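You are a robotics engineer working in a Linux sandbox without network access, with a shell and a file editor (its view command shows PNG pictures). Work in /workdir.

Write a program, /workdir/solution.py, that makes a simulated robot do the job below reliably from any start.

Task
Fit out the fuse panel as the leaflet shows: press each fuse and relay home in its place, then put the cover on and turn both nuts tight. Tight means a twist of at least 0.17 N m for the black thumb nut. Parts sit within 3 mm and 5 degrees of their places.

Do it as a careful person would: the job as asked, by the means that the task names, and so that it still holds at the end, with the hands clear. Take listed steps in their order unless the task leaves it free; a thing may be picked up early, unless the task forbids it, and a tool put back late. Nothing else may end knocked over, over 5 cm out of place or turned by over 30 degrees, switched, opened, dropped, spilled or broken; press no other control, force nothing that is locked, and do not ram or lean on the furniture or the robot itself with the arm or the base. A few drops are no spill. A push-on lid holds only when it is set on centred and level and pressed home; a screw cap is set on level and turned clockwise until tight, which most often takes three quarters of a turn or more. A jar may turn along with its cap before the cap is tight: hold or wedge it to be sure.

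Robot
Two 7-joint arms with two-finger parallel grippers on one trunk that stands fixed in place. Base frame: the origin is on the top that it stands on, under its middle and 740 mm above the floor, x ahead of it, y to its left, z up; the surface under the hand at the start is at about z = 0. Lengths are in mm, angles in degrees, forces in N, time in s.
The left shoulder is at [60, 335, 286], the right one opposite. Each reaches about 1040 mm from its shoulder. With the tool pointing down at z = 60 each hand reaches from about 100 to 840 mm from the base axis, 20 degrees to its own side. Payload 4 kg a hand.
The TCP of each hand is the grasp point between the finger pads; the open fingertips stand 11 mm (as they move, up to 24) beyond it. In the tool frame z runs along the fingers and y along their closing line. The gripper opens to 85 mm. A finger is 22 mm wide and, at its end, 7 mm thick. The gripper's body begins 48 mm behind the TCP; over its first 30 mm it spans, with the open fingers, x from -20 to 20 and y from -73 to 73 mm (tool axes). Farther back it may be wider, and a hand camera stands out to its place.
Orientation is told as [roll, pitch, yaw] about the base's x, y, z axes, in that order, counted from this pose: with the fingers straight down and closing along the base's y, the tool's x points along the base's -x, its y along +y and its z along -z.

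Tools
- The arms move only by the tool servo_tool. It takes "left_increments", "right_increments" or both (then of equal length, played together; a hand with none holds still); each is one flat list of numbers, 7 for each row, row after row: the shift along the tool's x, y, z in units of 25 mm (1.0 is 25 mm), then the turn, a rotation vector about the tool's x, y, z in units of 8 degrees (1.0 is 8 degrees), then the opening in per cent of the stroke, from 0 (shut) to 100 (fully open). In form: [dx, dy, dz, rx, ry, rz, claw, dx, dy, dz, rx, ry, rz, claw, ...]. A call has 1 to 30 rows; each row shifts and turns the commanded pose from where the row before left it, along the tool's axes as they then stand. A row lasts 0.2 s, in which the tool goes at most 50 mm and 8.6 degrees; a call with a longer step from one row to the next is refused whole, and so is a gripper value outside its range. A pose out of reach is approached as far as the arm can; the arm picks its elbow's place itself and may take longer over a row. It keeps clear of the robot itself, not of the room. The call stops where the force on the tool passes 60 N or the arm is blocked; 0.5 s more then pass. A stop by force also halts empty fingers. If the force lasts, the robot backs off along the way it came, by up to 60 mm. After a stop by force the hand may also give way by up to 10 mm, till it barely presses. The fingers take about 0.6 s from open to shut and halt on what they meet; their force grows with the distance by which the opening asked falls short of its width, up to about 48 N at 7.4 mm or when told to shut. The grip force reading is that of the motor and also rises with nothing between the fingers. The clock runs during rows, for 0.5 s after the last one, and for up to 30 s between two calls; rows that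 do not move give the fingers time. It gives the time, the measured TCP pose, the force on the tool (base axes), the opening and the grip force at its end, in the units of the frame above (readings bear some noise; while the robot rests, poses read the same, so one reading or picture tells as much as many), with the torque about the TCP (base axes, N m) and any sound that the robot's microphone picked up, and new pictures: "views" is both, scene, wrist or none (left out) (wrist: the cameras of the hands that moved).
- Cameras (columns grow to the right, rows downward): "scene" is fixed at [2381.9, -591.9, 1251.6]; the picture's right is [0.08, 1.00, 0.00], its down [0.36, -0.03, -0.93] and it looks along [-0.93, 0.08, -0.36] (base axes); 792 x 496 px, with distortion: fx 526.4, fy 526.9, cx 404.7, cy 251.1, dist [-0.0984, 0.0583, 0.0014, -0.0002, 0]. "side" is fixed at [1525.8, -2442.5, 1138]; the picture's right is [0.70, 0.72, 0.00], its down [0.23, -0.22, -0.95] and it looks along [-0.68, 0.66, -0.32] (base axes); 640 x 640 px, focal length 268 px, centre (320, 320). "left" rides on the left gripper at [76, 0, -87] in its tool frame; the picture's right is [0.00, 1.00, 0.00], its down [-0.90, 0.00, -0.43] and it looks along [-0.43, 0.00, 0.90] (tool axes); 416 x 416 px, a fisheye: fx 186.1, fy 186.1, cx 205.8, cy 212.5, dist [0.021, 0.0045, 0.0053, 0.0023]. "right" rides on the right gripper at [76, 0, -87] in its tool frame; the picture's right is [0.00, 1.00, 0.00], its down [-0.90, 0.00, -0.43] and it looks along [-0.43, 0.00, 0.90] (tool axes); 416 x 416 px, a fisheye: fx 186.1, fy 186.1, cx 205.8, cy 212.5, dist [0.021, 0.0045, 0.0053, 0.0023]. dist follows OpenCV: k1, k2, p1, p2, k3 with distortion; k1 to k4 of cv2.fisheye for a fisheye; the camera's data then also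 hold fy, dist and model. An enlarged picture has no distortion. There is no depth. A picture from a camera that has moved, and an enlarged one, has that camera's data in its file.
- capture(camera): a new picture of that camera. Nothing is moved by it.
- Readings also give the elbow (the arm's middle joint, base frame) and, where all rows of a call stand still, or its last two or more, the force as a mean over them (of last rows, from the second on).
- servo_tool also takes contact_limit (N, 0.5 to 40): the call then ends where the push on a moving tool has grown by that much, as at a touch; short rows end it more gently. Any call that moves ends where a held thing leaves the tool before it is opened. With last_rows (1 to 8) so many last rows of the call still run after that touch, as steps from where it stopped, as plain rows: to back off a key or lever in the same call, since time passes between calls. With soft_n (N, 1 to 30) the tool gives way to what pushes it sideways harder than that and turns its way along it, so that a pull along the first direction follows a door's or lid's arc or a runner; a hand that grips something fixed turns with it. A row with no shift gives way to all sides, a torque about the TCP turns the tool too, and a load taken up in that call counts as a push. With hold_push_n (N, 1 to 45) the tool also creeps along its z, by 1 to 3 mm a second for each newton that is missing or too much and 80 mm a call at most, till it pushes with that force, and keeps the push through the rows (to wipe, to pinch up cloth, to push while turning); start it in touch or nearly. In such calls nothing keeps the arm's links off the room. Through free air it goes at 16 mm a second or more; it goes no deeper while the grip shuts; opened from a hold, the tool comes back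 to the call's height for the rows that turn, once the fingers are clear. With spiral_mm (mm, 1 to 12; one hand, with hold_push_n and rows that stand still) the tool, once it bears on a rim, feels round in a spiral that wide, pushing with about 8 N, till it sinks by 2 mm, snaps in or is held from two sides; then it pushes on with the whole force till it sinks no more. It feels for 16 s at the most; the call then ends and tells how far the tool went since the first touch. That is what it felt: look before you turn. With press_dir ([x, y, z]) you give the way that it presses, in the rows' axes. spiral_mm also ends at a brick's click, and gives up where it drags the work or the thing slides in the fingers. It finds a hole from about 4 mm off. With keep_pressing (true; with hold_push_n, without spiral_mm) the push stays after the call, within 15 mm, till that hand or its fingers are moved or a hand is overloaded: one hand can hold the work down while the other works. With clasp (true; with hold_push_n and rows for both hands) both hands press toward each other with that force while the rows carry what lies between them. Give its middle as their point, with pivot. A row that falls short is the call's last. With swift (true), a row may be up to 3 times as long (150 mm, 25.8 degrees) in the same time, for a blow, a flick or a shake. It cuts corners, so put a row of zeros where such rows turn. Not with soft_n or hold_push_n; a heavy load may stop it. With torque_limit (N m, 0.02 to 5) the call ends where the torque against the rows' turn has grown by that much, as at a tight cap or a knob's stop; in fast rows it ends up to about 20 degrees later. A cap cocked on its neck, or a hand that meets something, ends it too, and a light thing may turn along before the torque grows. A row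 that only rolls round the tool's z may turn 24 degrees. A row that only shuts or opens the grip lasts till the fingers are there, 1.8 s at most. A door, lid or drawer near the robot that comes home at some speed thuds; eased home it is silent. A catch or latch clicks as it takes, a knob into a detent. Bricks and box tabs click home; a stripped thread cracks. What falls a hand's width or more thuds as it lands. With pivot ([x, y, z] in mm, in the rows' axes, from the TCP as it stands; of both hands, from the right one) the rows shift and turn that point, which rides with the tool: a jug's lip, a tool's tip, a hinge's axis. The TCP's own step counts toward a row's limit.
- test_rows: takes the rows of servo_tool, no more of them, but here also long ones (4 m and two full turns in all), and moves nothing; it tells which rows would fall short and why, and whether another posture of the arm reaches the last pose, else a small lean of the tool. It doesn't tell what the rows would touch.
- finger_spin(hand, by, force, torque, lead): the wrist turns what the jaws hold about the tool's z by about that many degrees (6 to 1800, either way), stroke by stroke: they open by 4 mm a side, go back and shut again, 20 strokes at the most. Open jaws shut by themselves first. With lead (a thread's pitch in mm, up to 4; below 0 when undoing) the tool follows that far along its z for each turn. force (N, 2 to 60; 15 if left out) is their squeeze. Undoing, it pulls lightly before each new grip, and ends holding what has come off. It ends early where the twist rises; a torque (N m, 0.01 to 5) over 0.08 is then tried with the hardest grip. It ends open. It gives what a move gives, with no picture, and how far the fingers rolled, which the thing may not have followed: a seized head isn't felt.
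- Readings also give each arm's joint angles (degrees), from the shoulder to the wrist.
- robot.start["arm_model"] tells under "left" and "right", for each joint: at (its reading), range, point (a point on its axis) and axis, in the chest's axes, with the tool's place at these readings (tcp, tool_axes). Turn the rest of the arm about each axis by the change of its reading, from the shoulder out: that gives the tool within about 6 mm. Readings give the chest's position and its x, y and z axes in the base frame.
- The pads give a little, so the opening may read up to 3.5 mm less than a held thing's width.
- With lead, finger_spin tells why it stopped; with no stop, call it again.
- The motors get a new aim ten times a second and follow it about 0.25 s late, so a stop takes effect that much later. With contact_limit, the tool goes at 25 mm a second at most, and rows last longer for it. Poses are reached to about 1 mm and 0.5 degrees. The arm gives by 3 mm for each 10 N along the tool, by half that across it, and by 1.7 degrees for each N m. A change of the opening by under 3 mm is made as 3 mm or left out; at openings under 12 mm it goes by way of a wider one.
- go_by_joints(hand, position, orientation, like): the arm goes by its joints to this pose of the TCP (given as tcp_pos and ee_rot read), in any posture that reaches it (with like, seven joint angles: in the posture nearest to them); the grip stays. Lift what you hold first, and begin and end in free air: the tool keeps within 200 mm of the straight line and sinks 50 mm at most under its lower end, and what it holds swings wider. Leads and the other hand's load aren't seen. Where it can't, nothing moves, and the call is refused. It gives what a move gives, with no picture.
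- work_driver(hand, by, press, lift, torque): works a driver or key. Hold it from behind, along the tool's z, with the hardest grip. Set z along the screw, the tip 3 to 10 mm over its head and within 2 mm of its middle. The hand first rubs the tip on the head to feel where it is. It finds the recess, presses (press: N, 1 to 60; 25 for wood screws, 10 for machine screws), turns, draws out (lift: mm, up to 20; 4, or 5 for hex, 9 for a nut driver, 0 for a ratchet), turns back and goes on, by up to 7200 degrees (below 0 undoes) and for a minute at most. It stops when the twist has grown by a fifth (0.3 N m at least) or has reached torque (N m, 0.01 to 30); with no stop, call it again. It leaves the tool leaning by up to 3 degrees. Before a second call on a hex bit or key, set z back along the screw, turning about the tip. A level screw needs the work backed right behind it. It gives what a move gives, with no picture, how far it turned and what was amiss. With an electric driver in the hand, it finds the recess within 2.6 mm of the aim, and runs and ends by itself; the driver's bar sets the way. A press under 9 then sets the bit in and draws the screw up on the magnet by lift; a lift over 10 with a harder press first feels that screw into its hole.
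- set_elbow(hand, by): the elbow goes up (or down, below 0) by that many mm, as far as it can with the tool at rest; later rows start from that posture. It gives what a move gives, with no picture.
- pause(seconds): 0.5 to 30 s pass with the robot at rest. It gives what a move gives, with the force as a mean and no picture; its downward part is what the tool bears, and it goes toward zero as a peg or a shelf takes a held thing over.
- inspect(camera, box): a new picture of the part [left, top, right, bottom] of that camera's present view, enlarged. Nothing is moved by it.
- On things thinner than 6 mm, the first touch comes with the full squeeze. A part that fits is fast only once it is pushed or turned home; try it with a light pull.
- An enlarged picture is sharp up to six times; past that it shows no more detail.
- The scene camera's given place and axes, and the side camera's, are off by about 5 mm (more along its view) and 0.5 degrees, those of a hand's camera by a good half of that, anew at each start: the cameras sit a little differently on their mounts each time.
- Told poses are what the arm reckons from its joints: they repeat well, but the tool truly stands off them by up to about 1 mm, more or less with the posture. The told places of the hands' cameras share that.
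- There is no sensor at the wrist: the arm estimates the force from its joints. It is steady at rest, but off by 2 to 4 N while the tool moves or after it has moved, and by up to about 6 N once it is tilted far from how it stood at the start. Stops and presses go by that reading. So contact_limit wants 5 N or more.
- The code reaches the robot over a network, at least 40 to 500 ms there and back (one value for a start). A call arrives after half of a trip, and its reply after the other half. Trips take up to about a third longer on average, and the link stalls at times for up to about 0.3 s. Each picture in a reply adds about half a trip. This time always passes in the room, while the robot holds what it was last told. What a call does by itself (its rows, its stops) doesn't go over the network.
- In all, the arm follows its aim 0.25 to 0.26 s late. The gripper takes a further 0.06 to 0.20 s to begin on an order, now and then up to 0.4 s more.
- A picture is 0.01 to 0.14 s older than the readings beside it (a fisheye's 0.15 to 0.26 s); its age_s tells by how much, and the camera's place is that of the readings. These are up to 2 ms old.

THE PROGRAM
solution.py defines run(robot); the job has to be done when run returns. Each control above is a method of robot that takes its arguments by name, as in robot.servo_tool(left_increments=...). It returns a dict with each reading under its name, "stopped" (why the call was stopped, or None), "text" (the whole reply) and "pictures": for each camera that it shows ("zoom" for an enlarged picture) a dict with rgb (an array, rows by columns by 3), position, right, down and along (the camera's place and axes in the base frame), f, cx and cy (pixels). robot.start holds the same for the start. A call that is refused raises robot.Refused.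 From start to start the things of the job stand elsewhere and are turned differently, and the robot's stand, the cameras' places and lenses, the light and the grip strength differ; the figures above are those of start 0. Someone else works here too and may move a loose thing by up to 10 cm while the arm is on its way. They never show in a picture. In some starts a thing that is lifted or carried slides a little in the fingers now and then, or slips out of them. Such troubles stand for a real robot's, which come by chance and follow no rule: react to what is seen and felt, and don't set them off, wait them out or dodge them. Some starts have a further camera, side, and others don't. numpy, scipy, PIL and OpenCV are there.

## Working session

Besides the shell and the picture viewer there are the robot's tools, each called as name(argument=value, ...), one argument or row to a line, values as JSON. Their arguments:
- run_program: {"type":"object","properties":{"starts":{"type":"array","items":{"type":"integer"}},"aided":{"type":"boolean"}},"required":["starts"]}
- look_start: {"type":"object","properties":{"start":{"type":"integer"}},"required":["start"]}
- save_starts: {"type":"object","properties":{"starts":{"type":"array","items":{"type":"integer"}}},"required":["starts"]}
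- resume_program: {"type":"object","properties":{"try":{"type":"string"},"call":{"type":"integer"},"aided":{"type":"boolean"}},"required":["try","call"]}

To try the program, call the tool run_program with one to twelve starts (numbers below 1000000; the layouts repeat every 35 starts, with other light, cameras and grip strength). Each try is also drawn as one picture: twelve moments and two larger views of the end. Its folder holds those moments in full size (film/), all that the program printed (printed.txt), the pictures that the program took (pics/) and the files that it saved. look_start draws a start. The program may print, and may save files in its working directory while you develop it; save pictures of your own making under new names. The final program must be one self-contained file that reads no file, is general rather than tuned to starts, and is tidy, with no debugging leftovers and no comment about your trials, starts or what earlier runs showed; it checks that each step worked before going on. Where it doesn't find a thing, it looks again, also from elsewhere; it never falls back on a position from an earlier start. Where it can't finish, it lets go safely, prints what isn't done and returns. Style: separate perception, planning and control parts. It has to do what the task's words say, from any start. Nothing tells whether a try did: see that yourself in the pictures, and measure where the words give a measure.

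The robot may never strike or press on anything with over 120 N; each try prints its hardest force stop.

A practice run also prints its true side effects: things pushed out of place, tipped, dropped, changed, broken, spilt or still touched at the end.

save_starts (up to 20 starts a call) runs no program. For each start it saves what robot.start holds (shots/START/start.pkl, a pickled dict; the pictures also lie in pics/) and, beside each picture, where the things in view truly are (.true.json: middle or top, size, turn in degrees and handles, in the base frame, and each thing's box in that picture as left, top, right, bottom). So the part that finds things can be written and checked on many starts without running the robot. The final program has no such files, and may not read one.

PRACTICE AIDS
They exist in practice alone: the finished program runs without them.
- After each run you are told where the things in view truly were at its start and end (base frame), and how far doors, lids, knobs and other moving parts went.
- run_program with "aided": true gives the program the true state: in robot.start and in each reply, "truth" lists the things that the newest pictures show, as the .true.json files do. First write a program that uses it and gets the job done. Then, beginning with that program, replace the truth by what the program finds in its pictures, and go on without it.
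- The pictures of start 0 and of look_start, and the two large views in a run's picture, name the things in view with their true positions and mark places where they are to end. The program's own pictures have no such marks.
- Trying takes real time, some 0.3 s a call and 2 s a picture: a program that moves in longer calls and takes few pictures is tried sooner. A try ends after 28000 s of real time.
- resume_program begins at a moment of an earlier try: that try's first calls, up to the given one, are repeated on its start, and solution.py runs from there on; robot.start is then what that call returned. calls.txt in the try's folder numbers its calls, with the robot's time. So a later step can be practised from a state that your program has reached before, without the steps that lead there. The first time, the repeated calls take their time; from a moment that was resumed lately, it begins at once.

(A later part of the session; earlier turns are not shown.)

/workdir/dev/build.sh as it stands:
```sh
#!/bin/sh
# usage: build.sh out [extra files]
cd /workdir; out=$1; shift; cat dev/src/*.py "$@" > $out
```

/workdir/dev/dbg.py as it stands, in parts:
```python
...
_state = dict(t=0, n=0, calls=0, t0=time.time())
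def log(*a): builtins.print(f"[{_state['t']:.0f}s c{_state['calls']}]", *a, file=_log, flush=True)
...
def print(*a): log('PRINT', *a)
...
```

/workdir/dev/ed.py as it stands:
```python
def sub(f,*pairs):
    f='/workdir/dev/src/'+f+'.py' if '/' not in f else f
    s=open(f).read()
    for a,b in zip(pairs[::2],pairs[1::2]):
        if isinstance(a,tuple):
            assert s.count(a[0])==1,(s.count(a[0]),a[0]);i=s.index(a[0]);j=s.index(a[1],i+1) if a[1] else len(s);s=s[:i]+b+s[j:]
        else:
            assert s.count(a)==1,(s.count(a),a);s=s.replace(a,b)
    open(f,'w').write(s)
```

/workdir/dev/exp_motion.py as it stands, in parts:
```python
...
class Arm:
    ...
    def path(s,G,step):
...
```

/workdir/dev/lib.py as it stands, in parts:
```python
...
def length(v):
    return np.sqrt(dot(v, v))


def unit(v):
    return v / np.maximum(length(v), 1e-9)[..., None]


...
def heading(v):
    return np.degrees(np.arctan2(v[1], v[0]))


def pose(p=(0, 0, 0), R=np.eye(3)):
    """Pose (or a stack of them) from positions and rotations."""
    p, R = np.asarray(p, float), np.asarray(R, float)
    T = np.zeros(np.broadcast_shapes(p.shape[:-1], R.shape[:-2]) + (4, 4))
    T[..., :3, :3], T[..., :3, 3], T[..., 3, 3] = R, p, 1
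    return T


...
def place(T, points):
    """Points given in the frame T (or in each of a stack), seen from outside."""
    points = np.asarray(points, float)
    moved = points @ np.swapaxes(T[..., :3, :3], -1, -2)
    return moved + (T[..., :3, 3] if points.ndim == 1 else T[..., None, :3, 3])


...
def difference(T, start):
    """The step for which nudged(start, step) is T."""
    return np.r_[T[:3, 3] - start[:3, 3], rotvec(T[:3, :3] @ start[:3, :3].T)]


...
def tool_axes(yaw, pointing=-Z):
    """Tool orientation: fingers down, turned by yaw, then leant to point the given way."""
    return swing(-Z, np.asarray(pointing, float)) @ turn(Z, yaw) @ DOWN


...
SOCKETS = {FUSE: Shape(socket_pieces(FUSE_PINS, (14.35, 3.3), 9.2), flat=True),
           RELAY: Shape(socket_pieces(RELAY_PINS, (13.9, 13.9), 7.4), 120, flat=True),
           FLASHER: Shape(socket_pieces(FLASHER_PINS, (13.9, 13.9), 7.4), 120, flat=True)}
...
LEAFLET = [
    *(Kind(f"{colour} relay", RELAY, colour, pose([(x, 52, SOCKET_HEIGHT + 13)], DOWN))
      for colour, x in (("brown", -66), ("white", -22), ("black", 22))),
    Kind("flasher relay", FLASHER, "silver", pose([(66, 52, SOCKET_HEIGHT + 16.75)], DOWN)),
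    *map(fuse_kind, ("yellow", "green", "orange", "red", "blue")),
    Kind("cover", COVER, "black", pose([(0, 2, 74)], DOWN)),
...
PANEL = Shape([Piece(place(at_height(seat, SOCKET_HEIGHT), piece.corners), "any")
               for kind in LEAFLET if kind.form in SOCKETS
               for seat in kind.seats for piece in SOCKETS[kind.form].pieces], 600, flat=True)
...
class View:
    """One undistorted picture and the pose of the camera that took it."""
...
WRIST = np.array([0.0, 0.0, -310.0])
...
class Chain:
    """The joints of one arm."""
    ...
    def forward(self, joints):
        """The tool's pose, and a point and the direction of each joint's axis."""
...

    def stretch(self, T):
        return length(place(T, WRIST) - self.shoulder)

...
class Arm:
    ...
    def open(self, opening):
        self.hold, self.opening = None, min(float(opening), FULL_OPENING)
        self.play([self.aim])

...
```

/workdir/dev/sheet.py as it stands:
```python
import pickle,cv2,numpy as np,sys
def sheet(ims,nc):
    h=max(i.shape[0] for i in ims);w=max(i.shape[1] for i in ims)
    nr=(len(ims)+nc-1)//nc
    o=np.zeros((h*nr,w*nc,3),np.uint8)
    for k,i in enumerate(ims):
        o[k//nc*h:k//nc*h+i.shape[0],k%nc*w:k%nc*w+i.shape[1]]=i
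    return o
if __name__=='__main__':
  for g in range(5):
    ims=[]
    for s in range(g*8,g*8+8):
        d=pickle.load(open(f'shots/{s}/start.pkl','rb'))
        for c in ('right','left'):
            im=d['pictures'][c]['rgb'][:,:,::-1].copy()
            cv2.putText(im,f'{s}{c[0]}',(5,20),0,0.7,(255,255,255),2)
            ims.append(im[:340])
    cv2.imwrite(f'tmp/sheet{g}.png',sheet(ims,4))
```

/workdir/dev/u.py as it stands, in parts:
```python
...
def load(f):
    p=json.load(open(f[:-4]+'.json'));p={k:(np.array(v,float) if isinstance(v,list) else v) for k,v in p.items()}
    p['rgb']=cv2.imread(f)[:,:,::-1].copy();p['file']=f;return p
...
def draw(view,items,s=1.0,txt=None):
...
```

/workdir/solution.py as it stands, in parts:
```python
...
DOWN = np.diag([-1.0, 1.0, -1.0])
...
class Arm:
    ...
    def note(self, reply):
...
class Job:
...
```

```bash
cd /workdir && cut -c1-200 runs/015_start5/log.txt | grep -v '^  '; python3 - <<'EOF'
import pickle
s=pickle.load(open('shots/0/start.pkl','rb'))
for k in ('left','right'): print(s['arm_model'][k])
EOF
```

```text
[32s c16] cal [ 2.25 -0.71  0.63 -0.16  0.03  0.17] [580.03 -40.67   0.  ] -0.25 0.22
[60s c29] cal [-1.93 -0.89  4.3  -0.08 -0.21 -0.45] [580.11 -39.92   0.  ] 0.19 0.21
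[64s c33] SURVEY
[114s c84] ==== FIT brown relay [514.3  11.6  37. ] real 123 [ 10.  56.  17.  34. -14.  91.  90.] [ 3.  1. 10. 98. -0. 80. 97.]
[129s c90]    locate v 59 0.58 [ 529. -157.] <brown relay [ 529.1 -157.2   14.9] up[ 0.01  0.08 -1.  ] s=0.58>
[129s c90] PICK <brown relay [ 529.1 -157.2   14.9] up[ 0.01  0.08 -1.  ] s=0.58> [514.3  11.6  37. ]
[134s c92]    refine v 62 [-0.7   0.16  0.   -0.   -0.   -0.1 ] 0.52
[136s c93]    settle [ 531.4 -156.7   54.1] [ 0.   0.  22.1] -> None R [ 531.4 -157.1   53.7] F [0.2 0.3 2.3] w 41.5
[138s c94]    feel [ -1.9  -0.2 -24.5] 8 -> False R [ 529.8 -156.6   29.6] F [ 0.9 -0.3  2.2] w 41.9
[139s c95] PRINT Trying again: the right jaws shut to 41.9 mm on the brown relay.
[139s c95] RECOVER
[149s c103]    locate v 63 0.58 [ 529. -157.] <brown relay [ 537.6 -156.2   14.2] up[ 0.03 -0.04 -1.  ] s=0.61>
[149s c103] PICK <brown relay [ 537.6 -156.2   14.2] up[ 0.03 -0.04 -1.  ] s=0.61> [514.3  11.6  37. ]
[154s c105]    refine v 66 [-1.53 -0.44  0.    0.01 -0.   -0.04] 0.61
[156s c106]    settle [ 537.9 -156.5   53.7] [ 0.   0.  22.1] -> None R [ 537.9 -156.8   53.6] F [ 0.4 -0.8  2. ] w 41.5
[158s c107]    feel [ -1.1  -0.1 -24.8] 8 -> False R [ 536.3 -156.4   27.7] F [ 0.8 -0.2  1.3] w 41.5
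[160s c108] PRINT Trying again: the right jaws shut to 37.2 mm on the brown relay.
[160s c108] RECOVER
[170s c116]    locate v 67 0.61 [ 538. -156.] <brown relay [ 542.2 -156.1   14.6] up[ 0.02 -0.06 -1.  ] s=0.60>
[170s c116] PICK <brown relay [ 542.2 -156.1   14.6] up[ 0.02 -0.06 -1.  ] s=0.60> [514.3  11.6  37. ]
[175s c118]    refine v 70 [-2.84 -0.28  0.    0.   -0.   -0.05] 0.60
[176s c119]    settle [ 541.9 -156.2   54. ] [ 0.   0.  22.1] -> None R [ 542.4 -156.6   54. ] F [0.1 0.4 0.8] w 41.9
[179s c120]    feel [ -1.6  -0.1 -24.8] 8 -> False R [ 540.2 -156.5   29.4] F [ 0.4 -0.1  1.1] w 41.9
[180s c121] PRINT Trying again: the right jaws shut to 37.2 mm on the brown relay.
[180s c121] RECOVER
[190s c129]    locate v 71 0.60 [ 542. -156.] <brown relay [ 544.7 -156.3   14.6] up[ 0.02 -0.09 -1.  ] s=0.59>
[190s c129] PICK <brown relay [ 544.7 -156.3   14.6] up[ 0.02 -0.09 -1.  ] s=0.59> [514.3  11.6  37. ]
[193s c131]    refine v 74 [-1.77 -0.25 -0.01 -0.   -0.    0.06] 0.46
[195s c132]    settle [ 542.9 -157.1   54.9] [ 0.   0.  22.1] -> None R [ 542.8 -157.1   54.9] F [ 0.4 -0.3  1.2] w 42.5
[197s c133]    feel [ -0.    0.4 -25.7] 8 -> False R [ 543.3 -157.1   29.1] F [ 0.6 -1.3  2. ] w 42.5
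[198s c134]    shut hold[ 0.4 -0.  14.5]z[0.09 0.   1.  ]w28 -> None R [ 543.3 -157.3   28.8] F [ 0.4 -1.2  2.1] w 27.9
[200s c135] PLUG_IN R [514.3  11.6  37. ]
[208s c138]    refine v 75 [-0.18  0.12 -0.   -0.    0.    0.  ] 0.82
[208s c139]    refine v 76 [-1.33 -0.03 -0.15 -0.06 -0.74 -0.02] 0.42
[212s c142]    settle [514.    9.6  65.8] [ 0.9 -0.  38.3] -> None R [514.2  10.   65.7] F [ 1.6 -0.3  1.1] w 27.9
[215s c143]    TEXT right ["stopped in row 10 (right hand): the force on the tool changed by as much as was asked; the commanded pose now lies on the row's line, as far along as the tool got"]
[215s c143]    feel [ -0.   -0.  -21.5] 10 -> True R [514.5   9.2  53.3] F [0.  0.7 1. ] w 27.9
[218s c144]    TEXT right ["stopped in row 11 (right hand): the force on the tool changed by as much as was asked; the commanded pose now lies on the row's line, as far along as the tool got"]
[218s c144]    feel [ -0.  -0. -45.] 40 -> True R [515.    9.4  51.9] F [0.5 0.  1.4] w 27.9
[221s c147] ==== FIT white relay [558.3  11.4  37. ] real 215 [ 63.  53.  56.  82. -50.  69. -91.] [ 3.  1. 10. 98. -0. 80. 97.]
[221s c147] SURVEY
[288s c206]    locate v 122 0.66 [225. -15.] <white relay [223.4 -13.6  16.7] up[-0.99  0.17 -0.01] s=0.51>
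[288s c206] PICK <white relay [223.4 -13.6  16.7] up[-0.99  0.17 -0.01] s=0.51> [558.3  11.4  37. ]
[294s c208]    refine v 125 [-0.01 -0.21 -0.    0.01  0.   -0.16] 0.51
[295s c209]    settle [217.  -11.2  56.3] [ 0.   0.  22.1] -> None L [216.2 -11.3  56.3] F [-0.1 -0.3 -0.6] w 41.9
[297s c210]    feel [  3.2  -1.3 -19.7] 8 -> False L [219.8 -12.4  36.7] F [ 0.  -0.2  0.7] w 41.9
[298s c211]    shut hold[-0.   0.  20.4]z[ 1.   -0.    0.01]w28.0 -> None L [219.9 -12.1  36.5] F [ 0.1 -0.5  0.4] w 27.9
[300s c212] HAND_OVER L [558.3  11.4  37. ]
[300s c212] SET_DOWN L
[306s c215]    TEXT left ["stopped in row 6 (left hand): the force on the tool changed by as much as was asked; the commanded pose now lies on the row's line, as far along as the tool got"]
[306s c215]    feel [ -0.  -0. -16.] 6 -> True L [279.9 100.3  34.7] F [-0.5  0.6  0.2] w 27.9
[315s c223]    locate v 126 1.00 [280. 100.] <white relay [280.   99.9  13.5] up[-1.   -0.01 -0.  ] s=0.62>
[315s c223] PICK <white relay [280.   99.9  13.5] up[-1.   -0.01 -0.  ] s=0.62> [558.3  11.4  37. ]
[323s c225]    refine v 129 [-0.64 -0.38 -0.   -0.   -0.    0.08] 0.68
[325s c226]    settle [279.5  99.3  53.7] [ 0.   0.  22.1] -> None L [279.8  99.2  52.8] F [ 1.   0.2 -0.8] w 42.5
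[327s c227]    feel [ -0.1   0.2 -25.5] 8 -> False L [279.7  99.6  27.9] F [ 1.2 -0.8  0.7] w 42.5
[329s c228]    shut hold[-0.3  0.  14.4]z[-1. -0.  0.]w28.0 -> None L [279.5  99.6  27.9] F [0.  0.3 0.2] w 27.9
[330s c229] HAND_OVER L [558.3  11.4  37. ]
[330s c229] SET_DOWN L
[335s c232]    TEXT left ["stopped in row 7 (left hand): the force on the tool changed by as much as was asked; the commanded pose now lies on the row's line, as far along as the tool got"]
[335s c232]    feel [ -0.  -0. -16.] 6 -> True L [279.9 100.2  28. ] F [0.5 0.7 0. ] w 27.9
[344s c240]    locate v 130 1.00 [280. 100.] <white relay [280.2 100.4  13.9] up[-1.   -0.01 -0.01] s=0.50>
[344s c240] PICK <white relay [280.2 100.4  13.9] up[-1.   -0.01 -0.01] s=0.50> [558.3  11.4  37. ]
[348s c242]    refine v 133 [ 0.21 -0.23 -0.   -0.   -0.    0.14] 0.61
[349s c243]    settle [280.6  99.8  54.1] [ 0.   0.  22.1] -> None L [281.  100.4  54.1] F [ 0.3 -0.2 -0.7] w 42.5
[351s c244]    feel [ -0.1   0.2 -25.6] 8 -> False L [280.5 100.2  28.2] F [ 0.3 -0.4  0.5] w 42.5
[353s c245]    shut hold[-0.  -0.  14.3]z[-1.   -0.    0.01]w28.0 -> None L [280.6 100.1  28.5] F [ 0.2 -0.4  0.9] w 27.9
[354s c246] HAND_OVER L [558.3  11.4  37. ]
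[354s c246] SET_DOWN L
[359s c249]    TEXT left ["stopped in row 7 (left hand): the force on the tool changed by as much as was asked; the commanded pose now lies on the row's line, as far along as the tool got"]
[359s c249]    feel [ -0.  -0. -16.] 6 -> True L [280.  100.   28.4] F [ 0.4  0.3 -0.1] w 27.9
[368s c257]    locate v 134 1.00 [280. 100.] <white relay [280.1  99.8  13.6] up[-1.   -0.01 -0.01] s=0.62>
[368s c257] PICK <white relay [280.1  99.8  13.6] up[-1.   -0.01 -0.01] s=0.62> [558.3  11.4  37. ]
[372s c259]    refine v 137 [-0.04 -0.13 -0.   -0.   -0.   -0.05] 0.70
[373s c260]    settle [280.1  99.5  53.8] [ 0.   0.  22.1] -> None L [280.1  99.3  53.6] F [0.8 0.5 0.5] w 42.5
[375s c261]    feel [ -0.1   0.1 -25.6] 8 -> False L [280.2  99.2  27.8] F [1.2 0.1 1.5] w 42.5
[377s c262]    shut hold[ 0.1  0.  14.2]z[-1.    0.    0.01]w28.0 -> None L [280.1  99.3  27.9] F [1.1 0.2 1.8] w 27.9
[378s c263] HAND_OVER L [558.3  11.4  37. ]
[378s c263] SET_DOWN L
[384s c266]    TEXT left ["stopped in row 7 (left hand): the force on the tool changed by as much as was asked; the commanded pose now lies on the row's line, as far along as the tool got"]
[384s c266]    feel [ -0.  -0. -16.] 6 -> True L [280.2  99.9  27.9] F [ 1.2  0.6 -0.3] w 27.9
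[386s c268] PRINT Trying again: no good hold on the white relay.
[386s c268] RECOVER
[395s c276]    locate v 138 1.00 [280. 100.] <white relay [280.3  99.9  13.8] up[-1.   -0.   -0.01] s=0.53>
[395s c276] PICK <white relay [280.3  99.9  13.8] up[-1.   -0.   -0.01] s=0.53> [558.3  11.4  37. ]
[398s c278]    refine v 141 [ 0.09 -0.23 -0.   -0.    0.    0.19] 0.60
[400s c279]    settle [280.4  99.5  54. ] [ 0.   0.  22.1] -> None L [280.3  99.3  54.2] F [-0.9  0.1  0.7] w 41.9
[402s c280]    feel [ -0.    0.1 -25.6] 8 -> False L [280.1  99.4  28. ] F [0.7 0.7 0.2] w 41.9
[404s c281]    shut hold[ 0.4  0.  14.2]z[-1.   -0.    0.01]w28.0 -> None L [280.1  99.2  28.2] F [0.7 0.7 0.6] w 27.9
[405s c282] HAND_OVER L [558.3  11.4  37. ]
[405s c282] SET_DOWN L
[410s c285]    TEXT left ["stopped in row 7 (left hand): the force on the tool changed by as much as was asked; the commanded pose now lies on the row's line, as far along as the tool got"]
[410s c285]    feel [ -0.  -0. -16.] 6 -> True L [279.7  99.9  28.3] F [0.5 0.2 0.1] w 27.9
[419s c293]    locate v 142 1.00 [280. 100.] <white relay [279.9 100.1  13.9] up[-1.   -0.   -0.01] s=0.56>
[419s c293] PICK <white relay [279.9 100.1  13.9] up[-1.   -0.   -0.01] s=0.56> [558.3  11.4  37. ]
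[426s c295]    refine v 145 [ 0.14  0.53 -0.   -0.   -0.    0.12] 0.52
[427s c296]    settle [280.1 100.5  54.1] [ 0.   0.  22.1] -> None L [279.6 100.8  53.5] F [0.  0.1 1. ] w 41.5
[429s c297]    feel [ -0.    0.1 -25.6] 8 -> False L [279.9 100.7  28. ] F [-0.2  1.1  0.6] w 41.5
[431s c298]    shut hold[-0.1  0.  14.1]z[1.   0.   0.01]w28.0 -> None L [279.8 101.   27.7] F [-0.2  1.5  0.7] w 27.9
[432s c299] HAND_OVER L [558.3  11.4  37. ]
[432s c299] SET_DOWN L
[437s c302]    TEXT left ["stopped in row 7 (left hand): the force on the tool changed by as much as was asked; the commanded pose now lies on the row's line, as far along as the tool got"]
[437s c302]    feel [ -0.  -0. -16.] 6 -> True L [280.3 100.3  27.8] F [0.3 0.5 1.2] w 27.9
[446s c310]    locate v 146 1.00 [280. 100.] <white relay [280.3  99.7  13.9] up[-1.   -0.01 -0.  ] s=0.62>
[446s c310] PICK <white relay [280.3  99.7  13.9] up[-1.   -0.01 -0.  ] s=0.62> [558.3  11.4  37. ]
[455s c312]    refine v 149 [-0.34  0.09 -0.   -0.    0.   -0.01] 0.62
[456s c313]    settle [280.   99.6  54. ] [ 0.   0.  22.1] -> None L [279.7  99.3  54. ] F [-0.4 -0.9  0.5] w 41.9
[458s c314]    feel [ -0.1   0.1 -25.5] 8 -> False L [279.5  99.6  29.5] F [ 0.9  0.4 -0.6] w 41.9
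[460s c315]    shut hold[ 0.5 -0.  15.6]z[-1.  0.  0.]w28.0 -> None L [279.6  99.4  29.8] F [ 0.9  0.2 -0.3] w 27.9
[461s c316] HAND_OVER L [558.3  11.4  37. ]
[461s c316] SET_DOWN L
[466s c319]    TEXT left ["stopped in row 7 (left hand): the force on the tool changed by as much as was asked; the commanded pose now lies on the row's line, as far along as the tool got"]
[466s c319]    feel [ -0.  -0. -16.] 6 -> True L [279.9 100.   29.8] F [0. 1. 1.] w 27.9
[475s c327]    locate v 150 1.00 [280. 100.] <white relay [280.2 100.2  13.7] up[-1.   -0.01 -0.  ] s=0.59>
[475s c327] PICK <white relay [280.2 100.2  13.7] up[-1.   -0.01 -0.  ] s=0.59> [558.3  11.4  37. ]
[478s c329]    refine v 153 [-0.11 -0.46 -0.   -0.    0.    0.04] 0.64
[480s c330]    settle [280.3  99.4  53.9] [ 0.   0.  22.1] -> None L [279.8  99.6  53.6] F [-0.4 -0.1  0.5] w 42.5
[482s c331]    feel [ -0.1   0.2 -25.5] 8 -> False L [279.9  99.6  28.5] F [-0.9 -0.3  0. ] w 42.5
[483s c332]    shut hold[ 0.2  0.  14.8]z[-1.  0.  0.]w28.0 -> None L [279.9  99.6  28.7] F [-0.9 -0.4  0.3] w 27.9
[484s c333] HAND_OVER L [558.3  11.4  37. ]
[484s c333] SET_DOWN L
[490s c336]    TEXT left ["stopped in row 7 (left hand): the force on the tool changed by as much as was asked; the commanded pose now lies on the row's line, as far along as the tool got"]
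[490s c336]    feel [ -0.  -0. -16.] 6 -> True L [280.   99.6  28.7] F [ 0.7  1.3 -1.3] w 27.9
[492s c338] PRINT Trying again: no good hold on the white relay.
[492s c338] RECOVER
[501s c346]    locate v 154 1.00 [280. 100.] <white relay [280.4  99.9  13.6] up[-1.   -0.   -0.01] s=0.51>
[501s c346] PICK <white relay [280.4  99.9  13.6] up[-1.   -0.   -0.01] s=0.51> [558.3  11.4  37. ]
[504s c348]    refine v 157 [ 0.1  -0.24 -0.   -0.    0.    0.22] 0.60
[506s c349]    settle [280.6  99.5  53.9] [ 0.   0.  22.1] -> None L [280.4 100.   53.6] F [0.4 0.8 0.3] w 42.5
[508s c350]    feel [ -0.    0.1 -25.6] 8 -> False L [280.5  99.2  28.2] F [-0.1  1.1 -0.1] w 42.5
[509s c351]    shut hold[ 0.3 -0.  14.6]z[-1.   -0.    0.01]w28.0 -> None L [280.5  99.2  28.2] F [-0.2  1.   0.1] w 27.9
[510s c352] HAND_OVER L [558.3  11.4  37. ]
[510s c352] SET_DOWN L
[516s c355]    TEXT left ["stopped in row 7 (left hand): the force on the tool changed by as much as was asked; the commanded pose now lies on the row's line, as far along as the tool got"]
[516s c355]    feel [ -0.  -0. -16.] 6 -> True L [280.1  99.9  28.3] F [1.1 0.2 0.5] w 27.9
[524s c363]    locate v 158 1.00 [280. 100.] <white relay [279.8  99.8  13.7] up[-1.   -0.01 -0.01] s=0.52>
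[524s c363] PICK <white relay [279.8  99.8  13.7] up[-1.   -0.01 -0.01] s=0.52> [558.3  11.4  37. ]
[531s c365]    refine v 161 [ 0.58  0.4  -0.   -0.01 -0.01  0.22] 0.49
[533s c366]    settle [280.6  99.8  53.9] [ 0.   0.  22.1] -> None L [280.5  99.3  53.8] F [ 0.   0.8 -0.8] w 41.9
[535s c367]    feel [ -0.1   0.2 -25.5] 8 -> False L [280.3  99.6  28.6] F [ 0.1 -0.3 -0.6] w 41.9
[536s c368]    shut hold[-0.4 -0.  14.9]z[1.   0.   0.01]w28.0 -> None L [280.3  99.9  28.5] F [-0.5 -0.1 -0.2] w 27.9
[537s c369] HAND_OVER L [558.3  11.4  37. ]
[537s c369] SET_DOWN L
[543s c372]    TEXT left ["stopped in row 7 (left hand): the force on the tool changed by as much as was asked; the commanded pose now lies on the row's line, as far along as the tool got"]
[543s c372]    feel [ -0.  -0. -16.] 6 -> True L [279.3  99.7  28.9] F [ 0.9 -0.7  0.4] w 27.9
[552s c380]    locate v 162 1.00 [280. 100.] <white relay [279.5  99.6  13.9] up[-1.   -0.01 -0.01] s=0.62>
[552s c380] PICK <white relay [279.5  99.6  13.9] up[-1.   -0.01 -0.01] s=0.62> [558.3  11.4  37. ]
[556s c382]    refine v 165 [-0.49  0.21 -0.   -0.01 -0.01  0.19] 0.60
[557s c383]    settle [279.2  99.5  54.1] [ 0.   0.  22.1] -> None L [278.9 100.2  53.8] F [-0.2  0.5  0.8] w 41.5
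[559s c384]    feel [ -0.1   0.2 -25.6] 8 -> False L [279.1  99.5  28. ] F [-0.1 -0.8 -0.5] w 41.5
[561s c385]    shut hold[-0.1  0.  14.1]z[1.   0.   0.01]w28.0 -> None L [279.3  99.6  28.3] F [-0.2 -0.6 -0.1] w 27.9
[562s c386] HAND_OVER L [558.3  11.4  37. ]
[562s c386] SET_DOWN L
[567s c389]    TEXT left ["stopped in row 7 (left hand): the force on the tool changed by as much as was asked; the commanded pose now lies on the row's line, as far along as the tool got"]
[567s c389]    feel [ -0.  -0. -16.] 6 -> True L [280.6  99.7  28.4] F [0.  0.5 0.1] w 27.9
[581s c398]    locate v 166 0.17 [ 467. -329.] <white relay [ 487.7 -334.8   12.9] up[ 0.99 -0.01  0.11] s=0.19>
[590s c401] PRINT Trying again: no free way for the left arm.
[590s c401] RECOVER
[593s c403] PRINT Trying again: no free way for the left arm.
[593s c403] RECOVER
[596s c405] ==== FIT black relay [602.3  11.2  37. ] real 550 [-5.  1.  3. 98. -0. 80. 98.] [-35. -32. -74. 127. -33.  67. -22.]
[607s c412]    locate v 170 0.70 [ 489. -300.] <black relay [ 488.9 -298.9   14.5] up[-1.  0.  0.] s=0.56>
[607s c412] PICK <black relay [ 488.9 -298.9   14.5] up[-1.  0.  0.] s=0.56> [602.3  11.2  37. ]
[612s c414]    refine v 173 [-0.34  0.57 -0.01 -0.    0.   -0.18] 0.61
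[614s c415]    settle [ 488.4 -298.4   54.6] [ 0.   0.  22.1] -> None R [ 488.  -298.9   54.6] F [-0.5  0.2  1.3] w 42.5
[616s c416]    feel [  0.1  -0.  -25.5] 8 -> False R [ 487.9 -298.3   29.2] F [ 1.5 -0.2  2.6] w 42.5
[618s c417]    shut hold[-0.   0.  14.7]z[-1. -0. -0.]w28.0 -> None R [ 488.2 -298.4   29.5] F [ 1.2 -0.2  2.9] w 27.9
[619s c418] HAND_OVER R [602.3  11.2  37. ]
[621s c420]    refine v 174 [-1.68  0.    1.51  0.09  0.33  0.17] 0.79
[633s c424]    feel [ -0.2 -18.3 -18.5] 9 -> False L [ 399.3 -158.   102.2] F [-0.2  0.6 -0.3] w 44.3
[635s c425]    shut hold[-0.3  0.  18.8]z[-0. -0.  1.]w28 -> None L [ 399.6 -157.6  102.3] F [-0.2  1.3 -0.3] w 27.9
[641s c430] PLUG_IN L [602.3  11.2  37. ]
[650s c433]    refine v 176 [-0.06 -0.04 -0.   -0.    0.   -0.  ] 0.78
[650s c434]    refine v 177 [-0.06  0.23  0.66  0.11 -0.28 -0.05] 0.81
[655s c437]    settle [602.5  11.   70.9] [-0.6  0.1 43.4] -> None L [602.6  10.7  70.5] F [ 0.1 -0.1 -1. ] w 27.9
[657s c438]    TEXT left ["stopped in row 7 (left hand): the force on the tool changed by as much as was asked; the commanded pose now lies on the row's line, as far along as the tool got"]
[657s c438]    feel [ -0.   -0.  -21.5] 10 -> True L [602.7  11.9  63.9] F [ 0.2  1.2 -0.1] w 27.9
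[661s c439]    TEXT left ['heard: snap', "stopped in row 15 (left hand): the force on the tool changed by as much as was asked; the commanded pose now lies on the row's line, as far along as the tool 
[661s c439]    feel [ -0.  -0. -45.] 40 -> True L [602.5  11.9  54.7] F [-1.9  2.1  0.3] w 27.9
[664s c442] ==== FIT flasher relay [646.3  11.   40.7] real 616 [-35.   3. -29.  97.   1.  80.  96.] [ 16.  58. -34.  57.  29.  72.  44.]
[673s c448]    locate v 179 0.63 [437. 130.] <flasher relay [437.2 130.   15.3] up[-0.95  0.32  0.03] s=0.69>
[673s c448] PICK <flasher relay [437.2 130.   15.3] up[-0.95  0.32  0.03] s=0.69> [646.3  11.   40.7]
[679s c450]    refine v 182 [-0.2  -0.69 -0.    0.    0.   -0.01] 0.70
[681s c451]    settle [438.  129.7  57.8] [ 0.   0.  21.8] -> None L [438.1 129.5  57.2] F [-0.2  0.2 -0.5] w 44.0
[683s c452]    feel [ -0.5  -0.2 -23.9] 8 -> False L [437.1 129.4  33.3] F [0.2 0.1 0.7] w 44.0
[684s c453]    shut hold[ 0.  0. 18.]z[ 1.    0.   -0.03]w30.0 -> None L [437.3 129.5  33.7] F [0.1 0.2 1. ] w 29.4
[685s c454] HAND_OVER L [646.3  11.   40.7]
[691s c456]    refine v 183 [-0.81  0.12  0.83 -1.2  -0.66  0.09] 0.51
[703s c460]    feel [  0.1  18.4 -18.3] 9 -> False R [ 400.  -186.1  104.8] F [ 1.5 -1.3  1.3] w 45.6
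[704s c461]    shut hold[ 0.3  0.  20.3]z[ 0. -0.  1.]w30 -> None R [ 400.  -186.3  104.7] F [ 1.1 -1.5  2. ] w 30.1
[714s c466] PLUG_IN R [646.3  11.   40.7]
[724s c469]    refine v 185 [ 0.19  0.47 -0.    0.    0.    0.  ] 0.80
[724s c470]    refine v 186 [-0.27 -0.05  0.59  0.   -1.25 -0.01] 0.72
[726s c471]    settle [646.6  11.1  76.1] [-0.4 -0.1 44.9] -> None R [646.6  11.5  76.6] F [-0.2 -0.6  2. ] w 30.1
[728s c472]    TEXT right ["stopped in row 8 (right hand): the force on the tool changed by as much as was asked; the commanded pose now lies on the row's line, as far along as the tool got"]
[728s c472]    feel [ -0.   -0.  -21.5] 10 -> True R [646.3  11.3  69.8] F [-1.2 -0.8  2.3] w 30.1
[732s c473]    TEXT right ['heard: snap', "stopped in row 19 (right hand): the force on the tool changed by as much as was asked; the commanded pose now lies on the row's line, as far along as the too
[732s c473]    feel [ -0.  -0. -45.] 40 -> True R [646.   13.4  52.1] F [-0.2 -1.   0.4] w 30.1
[735s c476] ==== FIT yellow fuse [510.  -40.4  34.8] real 697 [ 20.  65. -34.  40.  30.  81.  68.] [-55.   4. -51.  97.   4.  81.  93.]
[748s c483]    locate v 188 0.75 [461.  48.] <yellow fuse [460.1  48.8   7.3] up[-0.02  0.95  0.3 ] s=0.70>
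[748s c483] PICK <yellow fuse [460.1  48.8   7.3] up[-0.02  0.95  0.3 ] s=0.70> [510.  -40.4  34.8]
[753s c485]    refine v 191 [ 0.37 -0.34 -0.    0.    0.    0.07] 0.58
[754s c486]    settle [458.8  56.3  37.1] [ 0.  0. 22.] -> None L [458.3  56.5  36.4] F [-0.8  0.5 -0.2] w 43.7
[756s c487]    feel [  0.1  -2.8 -10.4] 8 -> False L [459.2  53.8  26.6] F [-0.6  0.1  0. ] w 43.7
[757s c488]    shut hold[-0.2  0.  20.1]z[-1.   -0.   -0.05]w29.2 -> None L [459.2  53.9  26.7] F [-0.7  0.1  0.3] w 28.8
[759s c489] HAND_OVER L [510.  -40.4  34.8]
[764s c491]    refine v 192 [-0.84  0.15  0.05  0.04  4.17 -0.73] 0.67
[777s c495]    feel [ -0.4  17.4 -19.3] 9 -> False R [ 400.9 -183.8  103.4] F [ 1.9 -1.3  1.8] w 25.1
[778s c496]    shut hold[ 0.4  0.  20.2]z[0. 0. 1.]w8.9 -> None R [ 400.8 -183.6  103.5] F [-0.1 -0.9  1.3] w 9.3
[785s c501] PLUG_IN R [510.  -40.4  34.8]
[789s c503]    refine v 194 [ 0.23  0.15 -0.   -0.    0.    0.  ] 0.82
[789s c504]    refine v 195 [-1.62 -0.51 -0.86 -0.07  0.03 -0.2 ] 0.57
[792s c506]    settle [509.7 -41.5  69.9] [-1.2 -0.5 43.4] -> None R [509.8 -41.6  70.3] F [-0.2 -1.1  1.6] w 8.7
[794s c507]    TEXT right ["stopped in row 8 (right hand): the force on the tool changed by as much as was asked; the commanded pose now lies on the row's line, as far along as the tool got"]
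[794s c507]    feel [ -0.   -0.  -22.7] 10 -> True R [510.1 -41.6  61.9] F [ 0.6 -0.4  2.3] w 8.7
[798s c508]    TEXT right ['heard: snap', "stopped in row 14 (right hand): the force on the tool changed by as much as was asked; the commanded pose now lies on the row's line, as far along as the too
[798s c508]    feel [ -0.  -0. -45.] 40 -> True R [510.2 -41.1  53.6] F [ 0.9 -0.1  3.9] w 8.7
[800s c511] ==== FIT yellow fuse [622.  -40.9  34.8] real 759 [  32.   41.   -1.   85.    1.   54. -124.] [ -71.   36. -107.   97.   34.   94.   52.]
[826s c519]    locate v 197 0.74 [224. 147.] <yellow fuse [223.5 146.2   4.2] up[ 0.  1. -0.] s=0.67>
[826s c519] PICK <yellow fuse [223.5 146.2   4.2] up[ 0.  1. -0.] s=0.67> [622.  -40.9  34.8]
[835s c522]    refine v 200 [-0.51 -2.03 -0.    0.    0.   -0.03] 0.59
[836s c523]    settle [222.9 144.1  34.6] [ 0.  0. 22.] -> None R [223.4 144.7  34.9] F [ 0.9 -0.3  2.8] w 43.7
[838s c524]    feel [  0.    0.  -10.3] 8 -> False R [223.1 144.4  24.7] F [ 0.6 -1.   2.6] w 43.7
[840s c525]    shut hold[-0.1 -0.  20.5]z[-1. -0.  0.]w29.2 -> None R [223.2 144.4  25.6] F [ 0.6 -1.3  2.7] w 28.8
[841s c526] HAND_OVER R [622.  -40.9  34.8]
[841s c526] SET_DOWN R
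[851s c529]    TEXT right ["stopped in row 7 (right hand): the force on the tool changed by as much as was asked; the commanded pose now lies on the row's line, as far along as the tool got"]
[851s c529]    feel [ -0.  -0. -16.] 6 -> True R [240.9 140.1  25.9] F [1.1 0.  3.1] w 28.8
[862s c535] PRINT Trying again: no free way for the left arm.
[862s c535] RECOVER
[867s c539] PRINT Trying again: no free way for the left arm.
[867s c539] RECOVER
[872s c543] PRINT Trying again: no free way for the left arm.
[872s c543] RECOVER
[877s c547] PRINT Trying again: no free way for the left arm.
[877s c547] RECOVER
[881s c549] Traceback (most recent call last):
SystemExit

{'at': [-4.78, 14.23, -35.29, 85.71, 8.2, 82.71, 149.19], 'range': [[-175.0, 175.0], [-126.0, 126.0], [-175.0, 175.0], [2.0, 145.0], [-175.0, 175.0], [-117.0, 117.0], [-175.0, 175.0]], 'point': [[60.0, 330.0, -128.3], [59.6, 335.4, 0.0], [110.6, 346.0, 204.0], [159.0, 344.9, 408.8], [333.5, 233.7, 383.1], [423.8, 179.9, 369.6], [423.6, 179.8, 202.1]], 'axis': [[0.0, 0.0, -1.0], [-0.0834, 0.9965, 0.0], [0.2449, 0.0205, 0.9693], [0.4899, 0.8601, -0.142], [0.8526, -0.5067, -0.1276], [0.5109, 0.8597, -0.0005], [-0.0008, -0.0001, -1.0]], 'slides': [False, False, False, False, False, False, False], 'tcp': [423.4, 179.7, 60.1], 'tool_axes': [[-1.0, -0.0016, 0.0008], [-0.0016, 1.0, -0.0001], [-0.0008, -0.0001, -1.0]]}
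{'at': [-26.41, 31.29, -63.13, 85.41, 28.07, 80.39, 141.95], 'range': [[-175.0, 175.0], [-126.0, 126.0], [-175.0, 175.0], [2.0, 145.0], [-175.0, 175.0], [-117.0, 117.0], [-175.0, 175.0]], 'point': [[60.0, -330.0, -128.3], [57.6, -334.8, 0.0], [152.6, -389.1, 179.8], [247.4, -433.0, 362.6], [406.4, -301.8, 331.0], [488.7, -237.4, 313.4], [488.8, -237.2, 146.0]], 'axis': [[0.0, 0.0, 1.0], [0.4447, 0.8957, 0.0], [-0.4652, 0.231, -0.8546], [-0.4817, 0.7439, 0.4633], [-0.7775, -0.6066, 0.1657], [-0.6153, 0.7883, -0.0009], [-0.0016, -0.0001, 1.0]], 'slides': [False, False, False, False, False, False, False], 'tcp': [489.1, -237.2, 3.9], 'tool_axes': [[-1.0, 0.0013, -0.0016], [0.0013, 1.0, 0.0001], [0.0016, 0.0001, -1.0]]}
```

```bash
cd /workdir && cat > dev/v.py <<'EOF'
"""Run viewer: R=Run('015_start0'); R.view(n); R.events; R.show([n,...]) draws views with their fitted overlays"""
import sys,os,glob,pickle,cv2,numpy as np
sys.path.insert(0,'/workdir/dev')
import lib
from lib import *
from u import draw, edgeim
def many(f):
    o=[]
    if not os.path.exists(f): return o
    with open(f,'rb') as h:
        while True:
            try: o.append(pickle.load(h))
            except (EOFError, pickle.UnpicklingError): return o
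SHAPES=[k.form.shape for k in LEAFLET]+list(SOCKETS.values())+[PANEL]+[getattr(lib,'STUD',None)]
def mont(ims,cols,out='/workdir/tmp/a.png'):
    h=max(i.shape[0] for i in ims);w=max(i.shape[1] for i in ims);rows=-(-len(ims)//cols)
    o=np.zeros((rows*h,min(cols,len(ims))*w,3),np.uint8)
    for k,i in enumerate(ims): o[k//cols*h:k//cols*h+i.shape[0],k%cols*w:k%cols*w+i.shape[1]]=i
    if os.path.exists(out): os.remove(out)
    cv2.imwrite(out,o)
class Run:
    def __init__(s,d):
        s.d=glob.glob(f'/workdir/runs/*{d}')[-1] if not d.startswith('/') else d
        s.views=many(s.d+'/views.pkl');s.events=many(s.d+'/events.pkl')
        s.files=sorted(glob.glob(s.d+'/pics/*_zoom.png'),key=lambda f:int(os.path.basename(f).split('_')[0]))
    def view(s,n):
        v=s.views[n];r=View(dict(rgb=cv2.imread(s.files[n])[:,:,::-1],f=v['f'],cx=v['centre'][0],cy=v['centre'][1]),v['T'],v['grey']);r.n=n;return r
    def pic(s,n,scale=.7,overlay=True):
        ev=[e for e in s.events if n in e.get('views',[])] if overlay else []
        return draw(s.view(n),[(SHAPES[e['shape']],e['S']) for e in ev],scale,f"{n} "+' '.join(f"{e['s']:.2f}" for e in ev))
    def show(s,ns,scale=.7,cols=4,overlay=True): mont([s.pic(n,scale,overlay) for n in ns],cols)
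if __name__=='__main__':
    a=sys.argv;ns=[]
    for x in a[2].split(','):
        p=x.split('-');ns+=range(int(p[0]),int(p[-1])+1)
    Run(a[1]).show(ns,float(a[3]) if len(a)>3 else .7,int(a[4]) if len(a)>4 else 4,len(a)<6)
EOF
dev/build.sh dev/lib.py; OMP_NUM_THREADS=1 python3 dev/v.py 015_start0 59-66 0.8; ls runs/015_start0 ; ls runs/015_start5/pics | wc -l; head -5 runs/015_start0/calls.txt
```

```text
calls.txt
events.pkl
film
film.png
log.txt
pics
printed.txt
solution.py
views.pkl
418
1 1.0 s servo_tool
2 1.8 s servo_tool
3 4.6 s servo_tool
4 6.5 s servo_tool
5 6.6 s inspect
```

View /workdir/tmp/a.png

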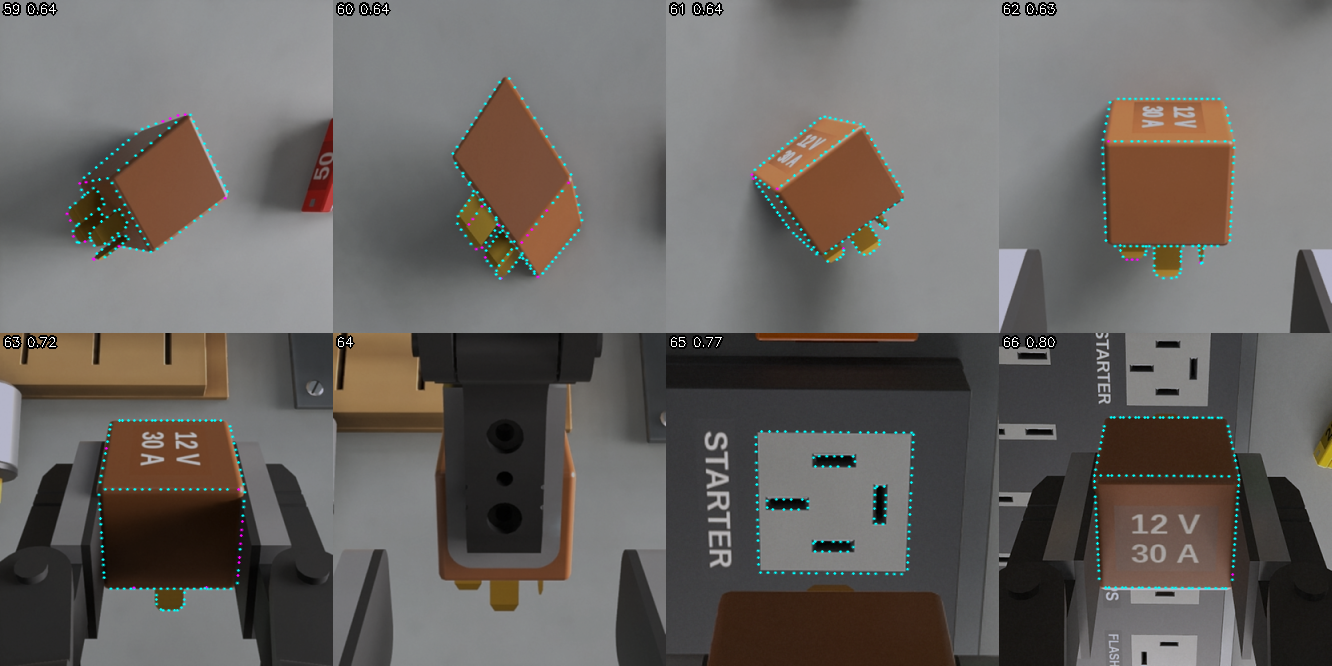

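```bash
cd /workdir && python3 - <<'EOF'
import sys;sys.path.insert(0,'dev')
from ed import sub
sub('d_plan','''    def stretch(self, T):''','''    def postures(self, T):
        """Joint angles that reach the pose with the elbow up or nearly; those with room to move first."""
        outward = unit((place(T, WRIST) - self.shoulder) * (X + Y))
        aside, found = np.cross(Z, outward), []
        joints = np.array([self.axes[0, 2] * heading(outward), 30, 0, 80, 0, 70, 0])
        joints[6] = difference(T, self.forward(joints)[0])[3:] @ self.forward(joints)[2][6]
        for offset in np.sign(self.shoulder[1]) * np.array([0, 70, 140, 210, -70, -140]):
            for _ in range(12):
                tool, points, axes = self.forward(joints)
                error = np.r_[difference(T, tool) * [1, 1, 1, 5, 5, 5], offset - (points[3] - self.shoulder) @ aside]
                if length(error) < 0.3:
                    joints = (joints + 180) % 360 - 180
                    found.append(joints)
                    break
                elbow = np.radians(np.cross(axes, points[3] - points)) @ aside * (np.arange(7) < 3)
                J = np.vstack([np.radians(np.cross(axes, tool[:3, 3] - points)).T, 5 * axes.T, elbow])
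                step = J.T @ np.linalg.solve(J @ J.T + 0.05 * np.eye(7), error)
                joints = joints + step / max(length(step) / 40, 1)
        return sorted([joints for joints in found if self.room(joints) > 4], key=lambda joints: -min(self.room(joints), 20))

    def room(self, joints):
        return np.minimum(joints - self.low, self.high - joints).min()

    def stretch(self, T):''')
EOF
dev/build.sh dev/lib.py; cat > tmp/t6.py <<'EOF'
import sys,pickle,time;sys.path.insert(0,'/workdir/dev')
from lib import *
np.set_printoptions(precision=0,suppress=True,linewidth=200)
s=pickle.load(open('/workdir/shots/0/start.pkl','rb'))
for side in ('left','right'):
    c=Chain(s['arm_model'][side],pose(s["chest position"], np.transpose(s["chest axes"])));sg=1 if side=='left' else -1
    for p,yaw,pt in [((380,370*sg,345),90*sg,-Z),((225,140*sg,25),0,-Z),((558,11,100),0,-Z),((558,11,100),90,-Z),((558,11,100),180,-Z),((558,11,100),270,-Z),((400,-170,90),90,unit(-sg*Y-Z)),((60,100*sg,25),30,-Z),((900,0,70),0,unit(X-Z))]:
        t=time.time();P=c.postures(pose(p,tool_axes(yaw,pt)));print(side,p,yaw,len(P),P[:2],round(time.time()-t,3))
EOF
OMP_NUM_THREADS=1 python3 tmp/t6.py | sed 's/array//g'
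```

```text
left (380, 370, 345) 90 6 [([-6.,  2.,  1., 98., -0., 80., 97.]), ([-74.,  11., -78.,  96.,  11.,  82.,  84.])] 0.007
left (225, 140, 25) 0 0 [] 0.007
left (558, 11, 100) 0 4 [([ 33.,  49.,   2.,  70.,  -1.,  61., 148.]), ([ 21.,  51., -24.,  70.,  21.,  63., 134.])] 0.007
left (558, 11, 100) 90 5 [([33., 49.,  1., 70., -1., 61., 58.]), ([ 21.,  51., -24.,  70.,  21.,  63.,  44.])] 0.007
left (558, 11, 100) 180 5 [([ 33.,  49.,   1.,  70.,  -1.,  61., -32.]), ([ 21.,  51., -24.,  70.,  21.,  63., -46.])] 0.007
left (558, 11, 100) 270 5 [([  33.,   49.,    1.,   70.,   -1.,   61., -122.]), ([  21.,   51.,  -24.,   70.,   21.,   63., -136.])] 0.007
left (400, -170, 90) 90 6 [([ 40.,  44.,   1., 108., -97.,  34., 139.]), ([ 27.,  46., -19., 107., -94.,  21., 142.])] 0.005
left (60, 100, 25) 30 0 [] 0.007
left (900, 0, 70) 0 3 [([ 28.,  75.,   2.,  34.,  33.,  34., 130.]), ([ 19.,  80., -41.,  33.,  82.,  46., 118.])] 0.01
right (380, -370, 345) -90 6 [([-5.,  2.,  2., 98., -0., 80., 97.]), ([-74.,  11., -78.,  96.,  11.,  82.,  84.])] 0.005
right (225, -140, 25) 0 0 [] 0.007
right (558, 11, 100) 0 4 [([ 35.,  50.,   2.,  67.,  -2.,  63., 147.]), ([ 23.,  53., -24.,  66.,  21.,  65., 132.])] 0.007
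right (558, 11, 100) 90 5 [([  35.,   50.,    2.,   67.,   -2.,   63., -123.]), ([  23.,   53.,  -24.,   66.,   21.,   65., -138.])] 0.006
right (558, 11, 100) 180 5 [([ 35.,  50.,   2.,  67.,  -2.,  63., -33.]), ([ 23.,  53., -24.,  66.,  21.,  65., -48.])] 0.006
right (558, 11, 100) 270 5 [([35., 50.,  2., 67., -2., 63., 57.]), ([ 23.,  53., -24.,  66.,  21.,  65.,  42.])] 0.007
right (400, -170, 90) 90 6 [([-46.,  55., -55., 125.,  -8.,  21., -77.]), ([-36.,  46., -37., 125., -43.,  28., -43.])] 0.005
right (60, -100, 25) 30 0 [] 0.007
right (900, 0, 70) 0 3 [([ 29.,  75.,   3.,  34.,  32.,  34., 130.]), ([ 19.,  80., -40.,  33.,  81.,  45., 118.])] 0.01
```

```bash
cd /workdir && ls runs/015_start5/film | head -20; cat > tmp/exp.py <<'EOF'
def run(robot):
    job = Job(robot)
    def go(arm, p, yaw, pt=-Z, k=0):
        T = pose(p, tool_axes(yaw, pt)); P = arm.chain.postures(T)
        if len(P) <= k: log('none', p); return
        t = _state['t']
        try:
            r = robot.go_by_joints(hand=arm.side, position=list(map(float, p)), orientation=Rotation.from_matrix(T[:3, :3] @ DOWN).as_euler('xyz', degrees=True).tolist(), like=P[k].tolist())
            j0 = arm.joints; arm.note(r); arm.aim = arm.T
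            log(arm.side, p, yaw, f"dt {_state['t'] - t:.1f} maxj {np.abs(P[k] - j0).max():.0f}", 'dj', (arm.joints - P[k]).round(), difference(arm.T, T), arm.stopped)
        except robot.Refused as e: log('REFUSED', p, e)
    R, L = job.arms
    go(L, (450, 370, 345), 90); go(R, (450, -370, 345), -90)
    go(R, (450, -350, 345), -90)
    go(R, (558, 11, 200), 0); go(R, (558, 11, 200), 90); go(R, (558, 11, 100), 180); go(R, (558, 11, 100), 180, k=2); go(R, (500, -200, 70), 180);go(R, (300, 100, 70), 180)
    go(R, (225, 140, 100), 0); go(R, (100, 100, 100), 180); go(R, (60, 100, 100), 180); go(R, (60, 100, 100), 180, k=3); go(R, (60, 100, 100), 180, unit(-Z - .3 * X)); robot.capture(camera='scene');go(R, (110, 0, 100), 180); go(R, (110, 0, 100), 0); go(R, (150, 0, 100), 0)
    go(R, (400, -170, 90), 90, unit(Y - Z), k=1); go(L, (400, -60, 200), 90, unit(-Y - Z)); robot.capture(camera='scene'); go(L, (400, -60, 200), 270, unit(-Y - Z))
    go(L, (450, 370, 345), 90); go(R, (900, 0, 150), 0, unit(X - Z)); go(R, (450, -370, 345), -90)
    go(L, (500, 100, 120), 90); go(L, (500, 370, 345), 90); go(L, (500, 100, 120), 270)
EOF
dev/build.sh solution.py dev/dbg.py tmp/exp.py
```

```text
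00_0s.png
01_39s.png
02_65s.png
03_101s.png
04_149s.png
05_218s.png
06_271s.png
07_381s.png
08_531s.png
09_691s.png
10_772s.png
11_881s.png
```

run_program(
  starts=[0],
  aided=true,
)

```text
start 0: the program ran to its end; ended at 143 s after 28 calls; force stops 0; side effects: none; picture: runs/016_start0/film.png
truly, at the start (base frame, mm): panel cover middle [872.0, -7.0, 34.0], turned -2.0 degrees; yellow blade fuse middle [171.0, 46.0, 4.0], turned 63.0 degrees; yellow blade fuse middle [131.0, -98.0, 4.0], turned 5.0 degrees; yellow blade fuse middle [379.0, 81.0, 4.0], turned -53.0 degrees; yellow blade fuse middle [552.0, 90.0, 4.0], turned -111.0 degrees; green blade fuse middle [313.0, -218.0, 4.0], turned -127.0 degrees; green blade fuse middle [435.0, 51.0, 4.0], turned -5.0 degrees; green blade fuse middle [218.0, 105.0, 4.0], turned -25.0 degrees; orange blade fuse middle [470.0, 12.0, 8.0], turned -180.0 degrees; orange blade fuse middle [300.0, 128.0, 4.0], turned -53.0 degrees; red blade fuse middle [580.0, -250.0, 4.0], turned 2.0 degrees; blue blade fuse middle [545.0, -171.0, 4.0], turned -37.0 degrees; blue blade fuse middle [463.0, 134.0, 4.0], turned 12.0 degrees; brown relay middle [495.0, -261.0, 14.0], turned -140.0 degrees; white relay middle [231.0, 177.0, 14.0], turned -53.0 degrees; black relay middle [258.0, -229.0, 14.0], turned 95.0 degrees
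truly, at the end (base frame, mm): panel cover middle [872.0, -7.0, 34.0], turned -2.0 degrees; yellow blade fuse middle [171.0, 46.0, 4.0], turned 63.0 degrees; yellow blade fuse middle [131.0, -98.0, 4.0], turned 5.0 degrees; yellow blade fuse middle [379.0, 81.0, 4.0], turned -53.0 degrees; yellow blade fuse middle [552.0, 90.0, 4.0], turned -111.0 degrees; green blade fuse middle [313.0, -218.0, 4.0], turned -127.0 degrees; green blade fuse middle [435.0, 51.0, 4.0], turned -5.0 degrees; green blade fuse middle [218.0, 105.0, 4.0], turned -25.0 degrees; orange blade fuse middle [470.0, 12.0, 8.0], turned -180.0 degrees; orange blade fuse middle [300.0, 128.0, 4.0], turned -53.0 degrees; red blade fuse middle [580.0, -250.0, 4.0], turned 2.0 degrees; blue blade fuse middle [545.0, -171.0, 4.0], turned -37.0 degrees; blue blade fuse middle [463.0, 134.0, 4.0], turned 12.0 degrees; brown relay middle [495.0, -261.0, 14.0], turned -140.0 degrees; white relay middle [231.0, 177.0, 14.0], turned -53.0 degrees; black relay middle [258.0, -229.0, 14.0], turned 95.0 degrees
```

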